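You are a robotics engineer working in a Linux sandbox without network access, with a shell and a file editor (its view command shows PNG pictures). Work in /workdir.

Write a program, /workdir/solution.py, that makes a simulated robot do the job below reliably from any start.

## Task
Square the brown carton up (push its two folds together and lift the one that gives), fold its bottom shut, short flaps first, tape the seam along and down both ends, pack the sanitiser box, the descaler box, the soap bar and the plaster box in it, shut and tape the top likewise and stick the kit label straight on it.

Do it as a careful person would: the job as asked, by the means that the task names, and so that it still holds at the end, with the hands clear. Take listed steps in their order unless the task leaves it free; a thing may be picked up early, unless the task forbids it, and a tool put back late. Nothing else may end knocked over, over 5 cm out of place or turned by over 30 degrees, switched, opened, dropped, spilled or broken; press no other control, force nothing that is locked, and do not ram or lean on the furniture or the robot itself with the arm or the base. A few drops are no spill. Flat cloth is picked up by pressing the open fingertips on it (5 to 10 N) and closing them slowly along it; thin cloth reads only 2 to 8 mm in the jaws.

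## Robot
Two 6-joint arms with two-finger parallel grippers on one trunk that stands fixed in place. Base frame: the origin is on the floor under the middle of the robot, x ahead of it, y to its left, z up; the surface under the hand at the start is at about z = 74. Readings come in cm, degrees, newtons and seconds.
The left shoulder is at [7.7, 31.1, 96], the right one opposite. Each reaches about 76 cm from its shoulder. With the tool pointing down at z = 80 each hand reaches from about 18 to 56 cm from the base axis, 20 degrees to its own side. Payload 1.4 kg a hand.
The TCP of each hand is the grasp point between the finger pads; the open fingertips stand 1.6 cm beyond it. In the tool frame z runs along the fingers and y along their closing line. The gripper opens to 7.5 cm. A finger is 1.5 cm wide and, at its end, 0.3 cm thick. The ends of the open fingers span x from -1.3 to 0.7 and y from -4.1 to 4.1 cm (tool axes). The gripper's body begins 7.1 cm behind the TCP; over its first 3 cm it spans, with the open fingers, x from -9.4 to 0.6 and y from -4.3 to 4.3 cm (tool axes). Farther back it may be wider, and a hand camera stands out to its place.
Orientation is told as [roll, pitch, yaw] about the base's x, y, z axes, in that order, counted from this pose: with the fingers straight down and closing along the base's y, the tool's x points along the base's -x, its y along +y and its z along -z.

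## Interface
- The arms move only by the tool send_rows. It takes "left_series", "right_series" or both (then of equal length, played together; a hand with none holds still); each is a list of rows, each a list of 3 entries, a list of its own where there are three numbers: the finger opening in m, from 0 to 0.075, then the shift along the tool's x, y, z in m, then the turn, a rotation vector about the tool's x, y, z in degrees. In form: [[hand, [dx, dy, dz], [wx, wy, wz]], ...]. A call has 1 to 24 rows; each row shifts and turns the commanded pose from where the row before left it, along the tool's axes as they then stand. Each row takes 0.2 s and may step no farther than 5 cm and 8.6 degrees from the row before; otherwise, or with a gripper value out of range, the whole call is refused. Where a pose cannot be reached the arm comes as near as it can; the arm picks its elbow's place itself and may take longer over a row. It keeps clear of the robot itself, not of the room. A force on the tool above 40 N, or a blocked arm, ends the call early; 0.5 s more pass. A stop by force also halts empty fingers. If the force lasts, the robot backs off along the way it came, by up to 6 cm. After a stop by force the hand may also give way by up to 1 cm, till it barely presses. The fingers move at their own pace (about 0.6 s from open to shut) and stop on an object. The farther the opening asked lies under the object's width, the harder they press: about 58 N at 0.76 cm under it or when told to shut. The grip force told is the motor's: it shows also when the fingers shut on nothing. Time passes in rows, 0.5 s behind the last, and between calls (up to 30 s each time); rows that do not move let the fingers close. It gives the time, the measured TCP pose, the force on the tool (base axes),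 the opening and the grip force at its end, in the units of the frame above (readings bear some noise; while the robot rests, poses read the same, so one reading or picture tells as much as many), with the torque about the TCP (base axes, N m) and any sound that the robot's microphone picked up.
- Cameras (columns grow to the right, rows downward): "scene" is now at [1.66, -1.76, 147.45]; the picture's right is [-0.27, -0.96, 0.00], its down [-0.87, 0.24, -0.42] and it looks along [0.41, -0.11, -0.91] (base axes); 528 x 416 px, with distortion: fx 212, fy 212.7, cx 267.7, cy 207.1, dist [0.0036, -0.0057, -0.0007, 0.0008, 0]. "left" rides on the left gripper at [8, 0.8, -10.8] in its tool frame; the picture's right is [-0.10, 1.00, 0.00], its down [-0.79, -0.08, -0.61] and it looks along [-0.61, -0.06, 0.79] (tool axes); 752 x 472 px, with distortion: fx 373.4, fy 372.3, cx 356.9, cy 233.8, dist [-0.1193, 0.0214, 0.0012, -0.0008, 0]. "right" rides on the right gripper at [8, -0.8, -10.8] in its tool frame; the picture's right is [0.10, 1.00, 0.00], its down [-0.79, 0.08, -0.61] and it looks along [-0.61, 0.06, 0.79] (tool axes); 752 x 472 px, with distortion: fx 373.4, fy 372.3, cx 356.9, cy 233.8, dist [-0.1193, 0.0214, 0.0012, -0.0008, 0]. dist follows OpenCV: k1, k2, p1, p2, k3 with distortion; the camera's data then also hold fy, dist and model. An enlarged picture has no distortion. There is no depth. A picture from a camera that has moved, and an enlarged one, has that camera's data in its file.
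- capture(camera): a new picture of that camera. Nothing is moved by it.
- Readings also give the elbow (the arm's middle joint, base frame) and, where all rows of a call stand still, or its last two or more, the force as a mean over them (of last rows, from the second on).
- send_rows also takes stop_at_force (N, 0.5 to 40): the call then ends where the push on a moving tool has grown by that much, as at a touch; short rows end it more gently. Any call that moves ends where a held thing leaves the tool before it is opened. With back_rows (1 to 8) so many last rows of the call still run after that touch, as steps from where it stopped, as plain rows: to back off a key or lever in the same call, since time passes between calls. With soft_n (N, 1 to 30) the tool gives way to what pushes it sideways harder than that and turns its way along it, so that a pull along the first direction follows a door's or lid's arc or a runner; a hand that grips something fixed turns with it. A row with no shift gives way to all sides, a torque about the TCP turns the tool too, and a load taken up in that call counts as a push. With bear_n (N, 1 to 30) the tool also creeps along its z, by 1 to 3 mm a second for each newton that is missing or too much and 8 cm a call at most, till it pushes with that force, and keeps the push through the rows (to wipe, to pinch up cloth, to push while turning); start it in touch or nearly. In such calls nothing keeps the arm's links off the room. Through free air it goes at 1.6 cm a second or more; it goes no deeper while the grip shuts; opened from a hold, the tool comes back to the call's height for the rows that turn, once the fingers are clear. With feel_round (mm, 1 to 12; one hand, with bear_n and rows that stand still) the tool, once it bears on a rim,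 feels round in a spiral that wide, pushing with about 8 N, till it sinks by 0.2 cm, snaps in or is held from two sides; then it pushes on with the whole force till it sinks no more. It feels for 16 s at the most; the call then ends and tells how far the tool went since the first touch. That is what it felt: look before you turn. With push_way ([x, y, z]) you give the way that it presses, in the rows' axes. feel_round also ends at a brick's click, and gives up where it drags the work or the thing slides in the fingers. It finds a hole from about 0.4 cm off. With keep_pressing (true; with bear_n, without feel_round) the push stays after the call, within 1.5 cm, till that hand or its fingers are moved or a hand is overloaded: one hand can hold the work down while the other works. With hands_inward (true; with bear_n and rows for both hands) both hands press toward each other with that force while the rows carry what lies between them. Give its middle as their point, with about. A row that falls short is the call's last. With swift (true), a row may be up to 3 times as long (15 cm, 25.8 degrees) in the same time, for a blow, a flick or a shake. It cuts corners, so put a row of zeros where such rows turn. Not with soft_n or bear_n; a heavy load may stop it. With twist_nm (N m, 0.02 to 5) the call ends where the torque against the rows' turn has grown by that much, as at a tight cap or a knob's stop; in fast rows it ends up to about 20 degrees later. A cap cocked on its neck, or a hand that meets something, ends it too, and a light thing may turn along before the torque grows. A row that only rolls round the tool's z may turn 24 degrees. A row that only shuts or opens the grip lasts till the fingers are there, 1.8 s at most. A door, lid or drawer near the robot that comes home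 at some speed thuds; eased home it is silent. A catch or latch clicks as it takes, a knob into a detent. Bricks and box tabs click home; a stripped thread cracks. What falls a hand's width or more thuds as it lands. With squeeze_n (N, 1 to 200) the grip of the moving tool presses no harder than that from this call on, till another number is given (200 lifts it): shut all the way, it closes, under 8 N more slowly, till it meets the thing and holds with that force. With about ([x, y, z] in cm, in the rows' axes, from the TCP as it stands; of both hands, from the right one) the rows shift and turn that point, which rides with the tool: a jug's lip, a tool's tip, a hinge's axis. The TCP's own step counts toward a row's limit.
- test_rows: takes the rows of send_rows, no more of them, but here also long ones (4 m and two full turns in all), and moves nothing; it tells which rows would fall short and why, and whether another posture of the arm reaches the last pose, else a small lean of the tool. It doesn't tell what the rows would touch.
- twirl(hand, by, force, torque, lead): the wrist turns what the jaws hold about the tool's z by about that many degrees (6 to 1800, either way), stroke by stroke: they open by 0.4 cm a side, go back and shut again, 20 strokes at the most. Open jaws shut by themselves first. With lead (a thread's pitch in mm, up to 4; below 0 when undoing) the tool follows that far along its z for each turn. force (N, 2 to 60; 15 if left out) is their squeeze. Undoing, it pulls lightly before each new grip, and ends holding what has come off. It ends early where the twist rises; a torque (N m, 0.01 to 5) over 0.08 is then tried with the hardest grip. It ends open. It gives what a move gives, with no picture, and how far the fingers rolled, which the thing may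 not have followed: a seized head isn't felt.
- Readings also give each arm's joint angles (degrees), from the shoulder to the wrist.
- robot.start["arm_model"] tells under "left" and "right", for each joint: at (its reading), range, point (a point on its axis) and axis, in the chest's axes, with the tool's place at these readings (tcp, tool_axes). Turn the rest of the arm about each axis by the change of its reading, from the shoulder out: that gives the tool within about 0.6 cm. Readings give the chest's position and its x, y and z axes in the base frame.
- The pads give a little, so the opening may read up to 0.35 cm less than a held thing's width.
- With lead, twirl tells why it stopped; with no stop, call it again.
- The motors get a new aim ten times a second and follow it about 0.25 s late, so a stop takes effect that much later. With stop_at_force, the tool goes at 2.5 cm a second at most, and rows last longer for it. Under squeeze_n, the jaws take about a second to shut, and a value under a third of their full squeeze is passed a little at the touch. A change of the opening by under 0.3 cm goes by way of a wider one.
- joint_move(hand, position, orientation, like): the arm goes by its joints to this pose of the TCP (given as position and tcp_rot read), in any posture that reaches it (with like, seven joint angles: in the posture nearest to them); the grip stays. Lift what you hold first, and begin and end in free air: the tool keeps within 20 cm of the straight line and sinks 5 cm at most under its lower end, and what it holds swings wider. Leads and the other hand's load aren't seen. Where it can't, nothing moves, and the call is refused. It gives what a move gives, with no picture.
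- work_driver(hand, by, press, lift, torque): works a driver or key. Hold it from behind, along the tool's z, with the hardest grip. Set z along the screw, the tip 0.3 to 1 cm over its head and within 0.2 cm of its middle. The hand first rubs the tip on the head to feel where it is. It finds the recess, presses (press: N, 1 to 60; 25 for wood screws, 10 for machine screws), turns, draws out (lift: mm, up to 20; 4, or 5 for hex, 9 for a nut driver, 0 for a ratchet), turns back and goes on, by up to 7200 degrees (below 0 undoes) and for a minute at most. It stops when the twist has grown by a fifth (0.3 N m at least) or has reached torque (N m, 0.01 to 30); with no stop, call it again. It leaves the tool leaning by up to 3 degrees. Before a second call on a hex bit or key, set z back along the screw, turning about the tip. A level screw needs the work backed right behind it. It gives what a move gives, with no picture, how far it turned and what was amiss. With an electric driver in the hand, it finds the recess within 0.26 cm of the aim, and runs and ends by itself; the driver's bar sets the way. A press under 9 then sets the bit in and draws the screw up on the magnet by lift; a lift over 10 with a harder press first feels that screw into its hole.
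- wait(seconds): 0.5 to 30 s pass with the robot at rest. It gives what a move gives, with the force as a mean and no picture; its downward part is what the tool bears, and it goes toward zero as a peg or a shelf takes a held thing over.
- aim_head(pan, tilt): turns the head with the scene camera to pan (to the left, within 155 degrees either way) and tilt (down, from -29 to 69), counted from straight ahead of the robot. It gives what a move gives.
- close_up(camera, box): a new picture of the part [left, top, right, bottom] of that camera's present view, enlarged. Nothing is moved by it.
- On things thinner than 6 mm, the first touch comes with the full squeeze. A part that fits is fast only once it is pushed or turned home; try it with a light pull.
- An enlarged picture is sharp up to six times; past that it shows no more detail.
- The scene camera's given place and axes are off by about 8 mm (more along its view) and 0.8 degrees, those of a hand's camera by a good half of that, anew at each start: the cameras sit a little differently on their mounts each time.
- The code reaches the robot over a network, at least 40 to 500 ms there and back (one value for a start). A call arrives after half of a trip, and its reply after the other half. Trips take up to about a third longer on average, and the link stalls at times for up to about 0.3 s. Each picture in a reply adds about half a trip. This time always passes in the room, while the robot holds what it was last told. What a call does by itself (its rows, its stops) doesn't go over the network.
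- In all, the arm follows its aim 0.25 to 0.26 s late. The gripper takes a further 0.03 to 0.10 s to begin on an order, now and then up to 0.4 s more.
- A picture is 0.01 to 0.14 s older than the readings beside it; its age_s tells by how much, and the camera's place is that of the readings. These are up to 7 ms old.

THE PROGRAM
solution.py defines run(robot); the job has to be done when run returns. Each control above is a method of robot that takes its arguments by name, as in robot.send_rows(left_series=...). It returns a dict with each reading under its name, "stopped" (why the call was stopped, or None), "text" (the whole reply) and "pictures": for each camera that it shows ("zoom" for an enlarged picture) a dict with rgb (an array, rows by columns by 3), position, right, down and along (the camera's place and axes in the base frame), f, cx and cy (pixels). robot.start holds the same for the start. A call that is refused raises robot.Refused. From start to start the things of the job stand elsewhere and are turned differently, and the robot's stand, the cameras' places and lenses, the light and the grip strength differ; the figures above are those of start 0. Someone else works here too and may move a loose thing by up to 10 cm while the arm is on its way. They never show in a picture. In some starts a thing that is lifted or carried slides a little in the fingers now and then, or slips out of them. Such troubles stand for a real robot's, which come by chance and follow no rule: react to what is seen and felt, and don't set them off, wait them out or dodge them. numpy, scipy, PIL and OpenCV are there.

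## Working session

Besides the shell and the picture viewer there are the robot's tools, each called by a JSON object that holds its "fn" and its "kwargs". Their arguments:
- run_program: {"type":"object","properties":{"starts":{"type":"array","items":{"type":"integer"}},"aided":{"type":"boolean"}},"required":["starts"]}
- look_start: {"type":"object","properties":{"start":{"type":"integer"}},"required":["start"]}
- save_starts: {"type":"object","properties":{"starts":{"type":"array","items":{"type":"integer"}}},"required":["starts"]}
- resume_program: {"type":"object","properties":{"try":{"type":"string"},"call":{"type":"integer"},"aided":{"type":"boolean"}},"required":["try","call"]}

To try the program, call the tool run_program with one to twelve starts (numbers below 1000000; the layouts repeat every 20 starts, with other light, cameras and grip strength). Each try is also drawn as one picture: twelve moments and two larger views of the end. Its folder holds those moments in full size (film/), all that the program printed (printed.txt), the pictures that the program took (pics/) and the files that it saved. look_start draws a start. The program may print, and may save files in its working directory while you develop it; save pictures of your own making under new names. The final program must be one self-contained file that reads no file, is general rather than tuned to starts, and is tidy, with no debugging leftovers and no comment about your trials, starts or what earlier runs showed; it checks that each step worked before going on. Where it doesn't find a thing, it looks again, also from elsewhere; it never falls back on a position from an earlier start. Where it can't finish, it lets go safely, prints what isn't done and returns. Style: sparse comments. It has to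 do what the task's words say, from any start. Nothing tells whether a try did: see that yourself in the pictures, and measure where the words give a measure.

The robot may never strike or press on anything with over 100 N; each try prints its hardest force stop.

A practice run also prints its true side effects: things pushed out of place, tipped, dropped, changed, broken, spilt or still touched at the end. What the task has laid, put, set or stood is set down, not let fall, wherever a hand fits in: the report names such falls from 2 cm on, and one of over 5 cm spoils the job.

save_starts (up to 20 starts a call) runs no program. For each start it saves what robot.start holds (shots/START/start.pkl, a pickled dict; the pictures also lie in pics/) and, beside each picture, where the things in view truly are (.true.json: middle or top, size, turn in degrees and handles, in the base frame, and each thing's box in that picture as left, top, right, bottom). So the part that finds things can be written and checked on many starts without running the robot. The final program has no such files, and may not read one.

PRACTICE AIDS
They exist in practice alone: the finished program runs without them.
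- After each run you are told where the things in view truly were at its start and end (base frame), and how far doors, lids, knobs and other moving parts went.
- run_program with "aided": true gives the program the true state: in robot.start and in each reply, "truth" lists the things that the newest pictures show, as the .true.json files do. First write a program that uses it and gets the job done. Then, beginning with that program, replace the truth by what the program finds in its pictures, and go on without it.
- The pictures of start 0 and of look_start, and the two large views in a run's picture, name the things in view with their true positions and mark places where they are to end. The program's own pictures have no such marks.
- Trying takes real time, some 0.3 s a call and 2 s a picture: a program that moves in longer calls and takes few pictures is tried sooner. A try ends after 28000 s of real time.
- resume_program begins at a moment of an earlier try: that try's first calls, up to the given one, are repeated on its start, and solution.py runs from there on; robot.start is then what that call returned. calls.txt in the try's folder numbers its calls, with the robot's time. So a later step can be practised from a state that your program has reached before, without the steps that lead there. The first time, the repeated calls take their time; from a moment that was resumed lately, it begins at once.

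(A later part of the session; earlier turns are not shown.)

View /workdir/view/a.png

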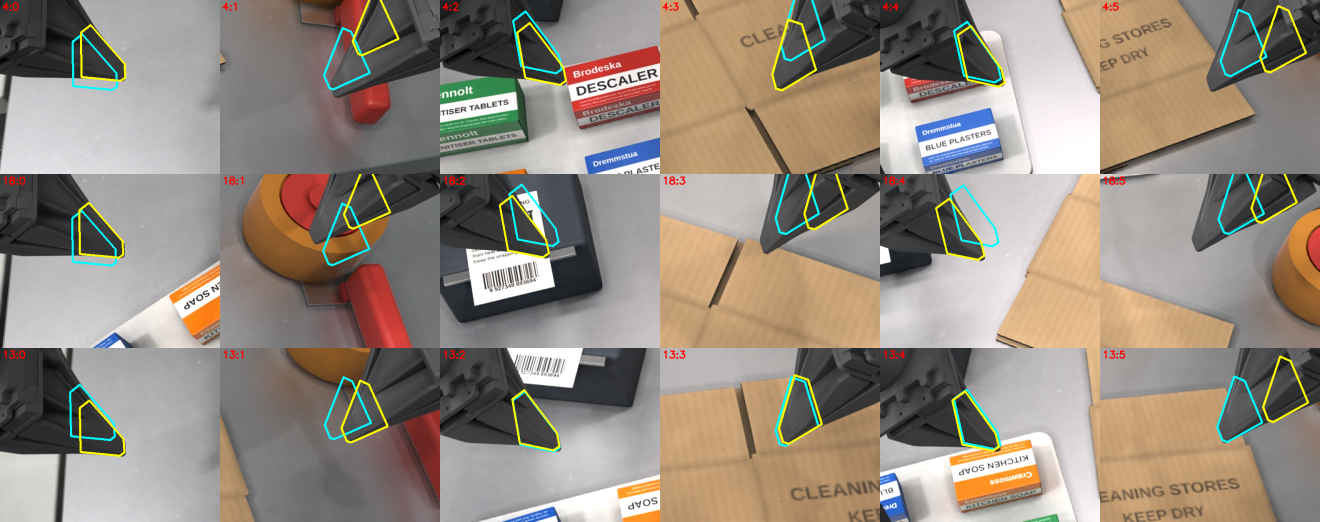

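```bash
cd /workdir && ls && wc -l src/*.py
```

```text
dev
pics
runs
shots
solution.py
src
start0
tools
view
  144 src/a_kin.py
  166 src/b_motion.py
  121 src/c_room.py
  151 src/d_sight.py
  294 src/e_things.py
  209 src/f_watch.py
  247 src/g_tube.py
  269 src/h_flaps.py
  185 src/i_tape.py
  172 src/j_pack.py
   30 src/k_job.py
 1988 total
```

```bash
cd /workdir && cat src/a_kin.py src/b_motion.py src/c_room.py
```

```text
import contextlib
import itertools
from collections import namedtuple

import cv2
import numpy as np
from scipy import ndimage, optimize
from scipy.spatial import distance
from scipy.spatial.transform import Rotation

LEFT, RIGHT = HANDS = ('left', 'right')
OTHER = {LEFT: RIGHT, RIGHT: LEFT}
X, Y, Z = np.eye(3)
ZERO = np.zeros(3)
DOWN = np.diag([-1.0, 1.0, -1.0])


class Trouble(Exception):
    """A step did not work."""


def vec(*values):
    return np.array(values, float)


def unit(v):
    return np.asarray(v, float) / np.linalg.norm(v)


def norm(v):
    return float(np.linalg.norm(v))


def wrap(angle, period=360.0):
    return (angle + period / 2) % period - period / 2


def sin(angle):
    return np.sin(np.radians(angle))


def cos(angle):
    return np.cos(np.radians(angle))


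def bearing(v):
    return float(np.degrees(np.arctan2(v[1], v[0])))


def rot(rotvec):
    return cv2.Rodrigues(np.radians(np.asarray(rotvec, float)))[0]


def rotvec(R):
    return Rotation.from_matrix(R).as_rotvec(degrees=True)


def Rx(angle):
    return rot(angle * X)


def Ry(angle):
    return rot(angle * Y)


def Rz(angle):
    return rot(angle * Z)


def frame(z, x):
    z = unit(z)
    x = unit(x - z * np.dot(x, z))
    return np.column_stack([x, np.cross(z, x), z])


# ---------------------------------------------------------------- arms

class Arm:
    """Kinematics and compliance of one arm (cm, degrees, newtons)."""

    LOW = vec(-148, -88, 2, -88, 2, -118)
    HIGH = vec(173, 118, 175, 88, 178, 118)
    UPPER, FORE, LINK, BEND = 26.4, 25.23, 7.4, 13.76
    TIP = vec(4.45, 0, 16.63)
    STIFFNESS = np.radians(vec(8000, 8000, 8000, 1000, 1000, 1000))
    FRICTION = vec(0.28, 0.48, 0.65, 0.77, 0.75, 0.76)
    LOAD_FRICTION = vec(0, 0.43, 0.2, 0.62, 0.85, 0) / 30
    MOST_LEAD = 9.6

    def __init__(self, name):
        self.side = 1 if name == RIGHT else -1
        self.base = vec(6, -30 * self.side, 96)

    def chain(self, q):
        """Shoulder, elbow, two wrist joints, TCP and the tool's axes."""
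        out = vec(cos(q[0]), self.side * sin(q[0]), 0)
        points = [self.base + 2 * out]
        pitch = q[1] + q[2] + q[3]
        for length, angle in (self.UPPER, q[1]), (self.FORE, q[1] + q[2] - self.BEND), (self.LINK, pitch):
            points.append(points[-1] + length * (out * sin(angle) + Z * cos(angle)))
        R = Rz(self.side * q[0]) @ Ry(pitch - 180) @ Rx(self.side * (90 - q[4])) @ Rz(-self.side * q[5]) @ DOWN
        return points + [points[-1] + R @ self.TIP], R

    def pose(self, q):
        points, R = self.chain(q)
        return points[-1], R

    def solve(self, p, R):
        """Joint angles for a pose and the room left to the limits (below 0: out of reach)."""
        wrist = p - R @ self.TIP - self.base
        azimuth = bearing(wrist)
        M = Rz(-azimuth) @ R @ DOWN
        pitch = (np.degrees(np.arctan2(M[0, 2], M[2, 2])) + 240) % 360 - 60
        lean = -np.degrees(np.arcsin(np.clip(M[1, 2], -1, 1)))
        roll = np.degrees(np.arctan2(M[1, 0], M[1, 1]))
        r = np.hypot(*wrist[:2]) - 2 - self.LINK * sin(pitch)
        h = wrist[2] - self.LINK * cos(pitch)
        span = np.hypot(r, h)
        a, b = self.UPPER, self.FORE
        elbow = np.degrees(np.arccos(np.clip((span ** 2 - a * a - b * b) / (2 * a * b), -1, 1)))
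        shoulder = np.degrees(np.arctan2(r, h) - np.arctan2(b * sin(elbow), a + b * cos(elbow)))
        elbow += self.BEND
        q = vec(self.side * azimuth, shoulder, elbow, pitch - shoulder - elbow, 90 - self.side * lean, -self.side * roll)
        return q, min((q - self.LOW).min(), (self.HIGH - q).min(), 4 * (a + b - span - 0.5))

    def jacobian(self, q):
        (_, *points), R = self.chain(q)
        out = vec(cos(q[0]), self.side * sin(q[0]), 0)
        across = np.cross(Z, out)
        pitch = q[1] + q[2] + q[3]
        lean = self.side * (out * cos(pitch) - Z * sin(pitch))
        axes = [self.side * Z, across, across, across, lean, self.side * R[:, 2]]
        pivots = [self.base, self.base + 2 * out, points[0], points[1], points[2], points[2]]
        return np.array([np.r_[np.cross(a, points[-1] - o), a] for a, o in zip(axes, pivots)]).T

    def deflection(self, q, load):
        """How far the joints' aims must lead for the tool to exert this force and torque."""
        return self.jacobian(q).T @ load / self.STIFFNESS

    def friction(self, q):
        return self.FRICTION + self.LOAD_FRICTION * abs(self.jacobian(q)[2])

    def load(self, q, deflection):
        return np.linalg.lstsq(self.jacobian(q).T, deflection * self.STIFFNESS, rcond=1e-4)[0]


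Way = namedtuple('Way', 'p R force torque grip', defaults=(None, ZERO, ZERO, None))


def tip(point, R, force=ZERO, grip=None):
    """The way that has the fingertips at a point, pressing with a force."""
    reach = 1.4 * R[:, 2]
    return Way(point - reach, R, force, np.cross(reach, force), grip)


def lean(toward, angle, x):
    """Tool axes that point down, the fingertips ahead toward one side by this angle."""
    return frame(unit(toward) * sin(angle) - Z * cos(angle), x)


def raised(way, by):
    return way._replace(p=way.p + by * Z)


class Hand:
    """What one hand was last told: the pose it should have and the command that leads it there."""

    def __init__(self, name, reading):
        self.name = name
        self.arm = Arm(name)
        self.grip = float(np.clip(reading[name + '_opening'], 0, 7.5))
        self.read(reading)
        self.rest()

    def read(self, reading):
        self.p = vec(*reading[self.name + '_position'])
        self.R = Rotation.from_euler('xyz', reading[self.name + '_tcp_rot'], degrees=True).as_matrix() @ DOWN
        self.force = vec(*reading[self.name + '_force'])
        self.opening = reading[self.name + '_opening']
        self.q = self.arm.solve(self.p, self.R)[0]

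    @property
    def fingertip(self):
        return self.p + 1.4 * self.R[:, 2]

    def rest(self):
        self.goal = Way(self.p, self.R, grip=self.grip)
        self.command = (self.p, self.R)
        self.lead = np.zeros(6)

    def swing(self, *ways):
        """Ways that lead through the given ones by even turns of the joints."""
        out, last = [], self.goal
        for way in ways:
            way = self.complete(way, last)
            a, b = (self.arm.solve(w.p, w.R)[0] for w in (last, way))
            count = 1 + int(abs(b - a).max() / 10)
            for k in range(1, count):
                p, R = self.arm.pose(a + (b - a) * k / count)
                out.append(between(last, way, k / count)._replace(p=p, R=R))
            out.append(way)
            last = way
        return out

    def complete(self, way, before):
        return Way(np.asarray(way.p, float), before.R if way.R is None else way.R, np.asarray(way.force, float),
                   np.asarray(way.torque, float), before.grip if way.grip is None else way.grip)

    def commands(self, ways):
        """Commanded poses for these ways, with the joints' give and friction allowed for."""
        arm, lead, out = self.arm, self.lead, []
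        last = arm.solve(self.goal.p, self.goal.R)[0]
        for way in ways:
            q, room = arm.solve(way.p, way.R)
            if room < (-2 if way is ways[-1] else -20):
                raise Trouble(f'the {self.name} hand cannot reach {way.p.round()}')
            friction = arm.friction(q)
            lead = np.clip(lead + 3 * (q - last), np.minimum(lead, -friction), np.maximum(lead, friction))
            give = lead + arm.deflection(q, np.r_[way.force, way.torque])
            aim = q + give * min(1, arm.MOST_LEAD / (norm(arm.pose(q + give)[0] - way.p) + 1e-6))
            aim = np.clip(aim, arm.LOW + 0.5, arm.HIGH - 0.5)
            aim[2] = max(aim[2], arm.BEND + 8)
            out.append((way, arm.pose(aim), lead))
            last = q
        return out


def between(a, b, t):
    return Way(a.p + t * (b.p - a.p), a.R @ rot(t * rotvec(a.R.T @ b.R)), a.force + t * (b.force - a.force),
               a.torque + t * (b.torque - a.torque), b.grip)


class Body:
    """The robot with both hands."""

    def __init__(self, robot):
        self.robot = robot
        self.hands = {name: Hand(name, robot.start) for name in HANDS}
        self.left, self.right = self.hands[LEFT], self.hands[RIGHT]
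        self.reply = robot.start
        self.sounds = ''

    def call(self, control, **arguments):
        try:
            self.reply = getattr(self.robot, control)(**arguments)
        except self.robot.Refused as refusal:
            raise Trouble(f'{control} was refused: {refusal}') from None
        self.sounds += ''.join(line for line in self.reply['text'].splitlines() if line.startswith('heard'))
        for hand in self.hands.values():
            if hand.name + '_position' in self.reply:
                hand.read(self.reply)
        return self.reply

    def move(self, step=3.0, hold=0, **tracks):
        """Leads the hands named through their ways, in step with each other."""
        options = {key: tracks.pop(key) for key in list(tracks) if key not in HANDS}
        tracks = {name: [ways] if isinstance(ways, Way) else list(ways) for name, ways in tracks.items()}
        dense = {name: [] for name in tracks}
        last = {name: self.hands[name].goal for name in tracks}
        for i in range(max(map(len, tracks.values()))):
            goal = {name: self.hands[name].complete(ways[min(i, len(ways) - 1)], last[name])
                    for name, ways in tracks.items()}
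            count = 1 + int(max(max(norm(goal[n].p - last[n].p), norm(rotvec(last[n].R.T @ goal[n].R)) / 2,
                                    norm(goal[n].force - last[n].force) / 2) for n in tracks) / step)
            for name in tracks:
                dense[name] += [between(last[name], goal[name], (k + 1) / count) for k in range(count)]
                self.hands[name].grip = goal[name].grip
            last = goal
        self.play({name: self.hands[name].commands(ways + ways[-1:] * hold) for name, ways in dense.items()},
                  **options)

    def play(self, plans, **options):
        rows = {name: [] for name in plans}
        pose = {name: self.hands[name].command for name in plans}
        for entries in zip(*plans.values()):
            steps = {name: (entry[1][0] - pose[name][0], rotvec(pose[name][1].T @ entry[1][1]))
                     for name, entry in zip(plans, entries)}
            parts = 1 + int(max(max(norm(shift) / 4.9, norm(turn) / 8.4) for shift, turn in steps.values()))
            for name, (way, _, lead) in zip(plans, entries):
                shift, turn = steps[name][0] / parts, steps[name][1] / parts
                for _ in range(parts):
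                    p, R = pose[name]
                    pose[name] = (p + shift, R @ rot(turn))
                    rows[name].append(([way.grip / 100, (R.T @ shift / 100).tolist(), turn.tolist()],
                                       way, pose[name], lead))
        for first in range(0, len(rows[next(iter(plans))]), 24):
            batch = {name: entries[first:first + 24] for name, entries in rows.items()}
            reply = self.call('send_rows', **{name + '_series': [e[0] for e in entries]
                                              for name, entries in batch.items()}, **options)
            for name, entries in batch.items():
                hand = self.hands[name]
                _, hand.goal, hand.command, hand.lead = entries[-1]
            if reply['stopped']:
                for name in batch:
                    self.hands[name].rest()
                raise Trouble(f"a move was stopped: {reply['stopped']}")

    def settle(self, *names, within=0.2, tries=2):
        """In free air: takes out what friction has left between the hands and their goals."""
        for _ in range(tries):
            off = [hand for hand in map(self.hands.get, names) if norm(hand.p - hand.goal.p) > within]
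            if not off:
                break
            for hand in off:
                error = hand.arm.solve(hand.goal.p, hand.goal.R)[0] - hand.q
                hand.lead = np.clip(hand.lead + error, -2.5, 2.5)
            self.move(hold=1, **{hand.name: hand.goal._replace(grip=None) for hand in off})

    def set_grip(self, name, opening, **options):
        self.move(hold=3, **{name: self.hands[name].goal._replace(grip=opening)}, **options)


# ---------------------------------------------------------------- room

TABLE = 74.0
Block = namedtuple('Block', 'centre R half')


class Place:
    """A frame on the table: u ahead along its yaw, v to the left of that."""

    def __init__(self, origin, yaw):
        self.o = vec(origin[0], origin[1], TABLE)
        self.yaw = float(yaw)
        self.R = Rz(yaw)
        self.u, self.v = self.R[:, 0], self.R[:, 1]

    def __call__(self, a, b, z=0.0):
        return self.o + a * self.u + b * self.v + z * Z

    def local(self, p):
        return (np.asarray(p, float) - self.o) @ self.R

    def outline(self, a, b, z=0.5):
        """Points round the rectangle that spans these two ranges."""
        corners = [self(a[i], b[j], z) for i, j in ((0, 0), (0, 1), (1, 1), (1, 0), (0, 0))]
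        return np.vstack([np.linspace(p, q, 9) for p, q in zip(corners, corners[1:])])

    def toward(self, other, t):
        return Place(self.o + t * (other.o - self.o), self.yaw + t * wrap(other.yaw - self.yaw))

    def block(self, a, b, z):
        """The block that spans these three ranges."""
        low, high = np.array([a, b, z], float).T
        return Block(self(*(low + high) / 2), self.R, (high - low) / 2)


def gaps(balls, blocks):
    """How far each block is from the nearest ball (x, y, z, radius)."""
    centres, axes, halves = (np.array(part) for part in zip(*blocks))
    out = abs((balls[None, :, :3] - centres[:, None]) @ axes) - halves[:, None]
    return (np.linalg.norm(np.maximum(out, 0), axis=2) + np.minimum(out.max(axis=2), 0) - balls[:, 3]).min(axis=1)


class Mover(Body):
    """The robot among the things that it knows of."""

    FINGER = np.array([(x, r, z, r) for z, r, back in ((1.1, 0.35, -0.6), (-0.8, 0.45, -2.4), (-2.6, 0.7, -4.2),
                                                       (-4.4, 0.95, -6.2), (-6.2, 1.2, -9.8))
                       for x in np.linspace(0.6 - r, back + r, 2 + int(-back / 3))])
    PALM = np.array([(x, y, -8.2, 1.9) for x in (-8.3, -4.6, -1) for y in (-3, 0, 3)]
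                    + [(-4.6, 0, -12.5, 3.3), (1, 0, -12.6, 0.9), (4.5, 0, -12.6, 0.9), (8.2, 0, -12.3, 2)])
    DETOURS = [vec(*lift, 0, 0, 0) for lift in ((0, 0, 0), (0, -12, 0), (0, -25, 5), (-20, -12, 0), (-35, -25, 10),
                                                (0, -30, 25))]

    def __init__(self, robot):
        super().__init__(robot)
        self.things = {'table': [Block(vec(60, 0, TABLE - 20), np.eye(3), vec(60, 150, 20))],
                       'stand': [Block(vec(0, 0, 86), np.eye(3), vec(16, 60, 3.5)),
                                 Block(vec(0, 0, 120), np.eye(3), vec(4, 4, 40))]}
        self.loads = {name: np.zeros((0, 4)) for name in HANDS}

    def blocks(self, skip=()):
        return [block for key, blocks in self.things.items() if key not in skip for block in blocks]

    def gap(self, points, skip=()):
        """How near these points come to a thing that is on or by the table."""
        points = np.reshape(points, (-1, 3))
        return gaps(np.c_[points, np.zeros(len(points))], self.blocks(('table', *skip))).min()

    def balls(self, name, q, grip):
        (_, elbow, bend, wrist, p), R = self.hands[name].arm.chain(q)
        finger = self.FINGER + vec(0, grip / 2, 0, 0)
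        hand = np.vstack([finger, finger * vec(1, -1, 1, 1), self.PALM, self.loads[name]])
        hand[:, :3] = p + hand[:, :3] @ R.T
        motor = wrist + 4.5 * np.cross(unit(wrist - bend), Rz(self.hands[name].arm.side * q[0]) @ Y)
        arm = [np.r_[wrist, 4.5], np.r_[motor, 4], np.r_[bend, 5]]
        arm += [np.r_[bend + t * (elbow - bend), 4.2] for t in (0.25, 0.5, 0.75, 1)]
        return np.vstack([hand, arm])

    def clearance(self, name, qs, grip, skip=(), beside=None):
        """The gaps from an arm in these postures to each block and to the other arm, where that stands or will."""
        balls = np.vstack([self.balls(name, q, grip) for q in qs])
        found = gaps(balls, self.blocks(skip))
        if 'arm' in skip:
            return found
        other = self.hands[OTHER[name]]
        way = other.complete(beside or other.goal, other.goal)
        theirs = self.balls(other.name, other.arm.solve(way.p, way.R)[0], way.grip)
        return np.r_[found, (distance.cdist(balls[:, :3], theirs[:, :3]) - balls[:, 3:] - theirs[:, 3]).min() - 2]

    def ease(self, name, ways, skip=(), beside=None):
        """How freely a hand can take these ways: its joints' room in degrees, or five for each cm of gap."""
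        hand = self.hands[name]
        qs, rooms = zip(*[hand.arm.solve(way.p, way.R) for way in ways])
        if min(rooms) < -5:
            return min(rooms) - 50
        return min(14, *rooms, 5 * self.clearance(name, qs, max(way.grip or 0 for way in ways), skip, beside).min())

    def choose(self, name, options, ways_of, skip=(), beside=None):
        return max(options, key=lambda option: self.ease(name, ways_of(option), skip, beside))

    def route(self, name, way, skip=()):
        """Ways from where the hand is to this one, round whatever is between."""
        hand = self.hands[name]
        arm, way = hand.arm, hand.complete(way, hand.goal)
        first, last = (arm.solve(w.p, w.R)[0] for w in (hand.goal, way))
        grip = max(way.grip, hand.opening)
        wanted = np.minimum(3.5, self.clearance(name, [first, last], grip, skip)) - 0.3
        paths = [[first] + [np.clip(q + d, arm.LOW + 4, arm.HIGH - 4) for q, d in ((first, a), (last, b)) if d.any()]
                 + [last] for a in self.DETOURS for b in self.DETOURS]
        best = (-np.inf, None)
        for path in sorted(paths, key=lambda path: abs(np.diff(path, axis=0))[:, :3].sum()):
            qs = [q for a, b in zip(path, path[1:]) for q in np.linspace(a, b, 2 + int(abs(b - a).max() / 3))]
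            best = max(best, ((self.clearance(name, qs, grip, skip) - wanted).min(), path), key=lambda pair: pair[0])
            if best[0] >= 0:
                break
        return hand.swing(*[Way(*arm.pose(q), way.force, way.torque, way.grip) for q in best[1][1:-1]], way)

    def travel(self, name, way, skip=(), **options):
        self.move(**{name: self.route(name, way, skip)}, **options)
```

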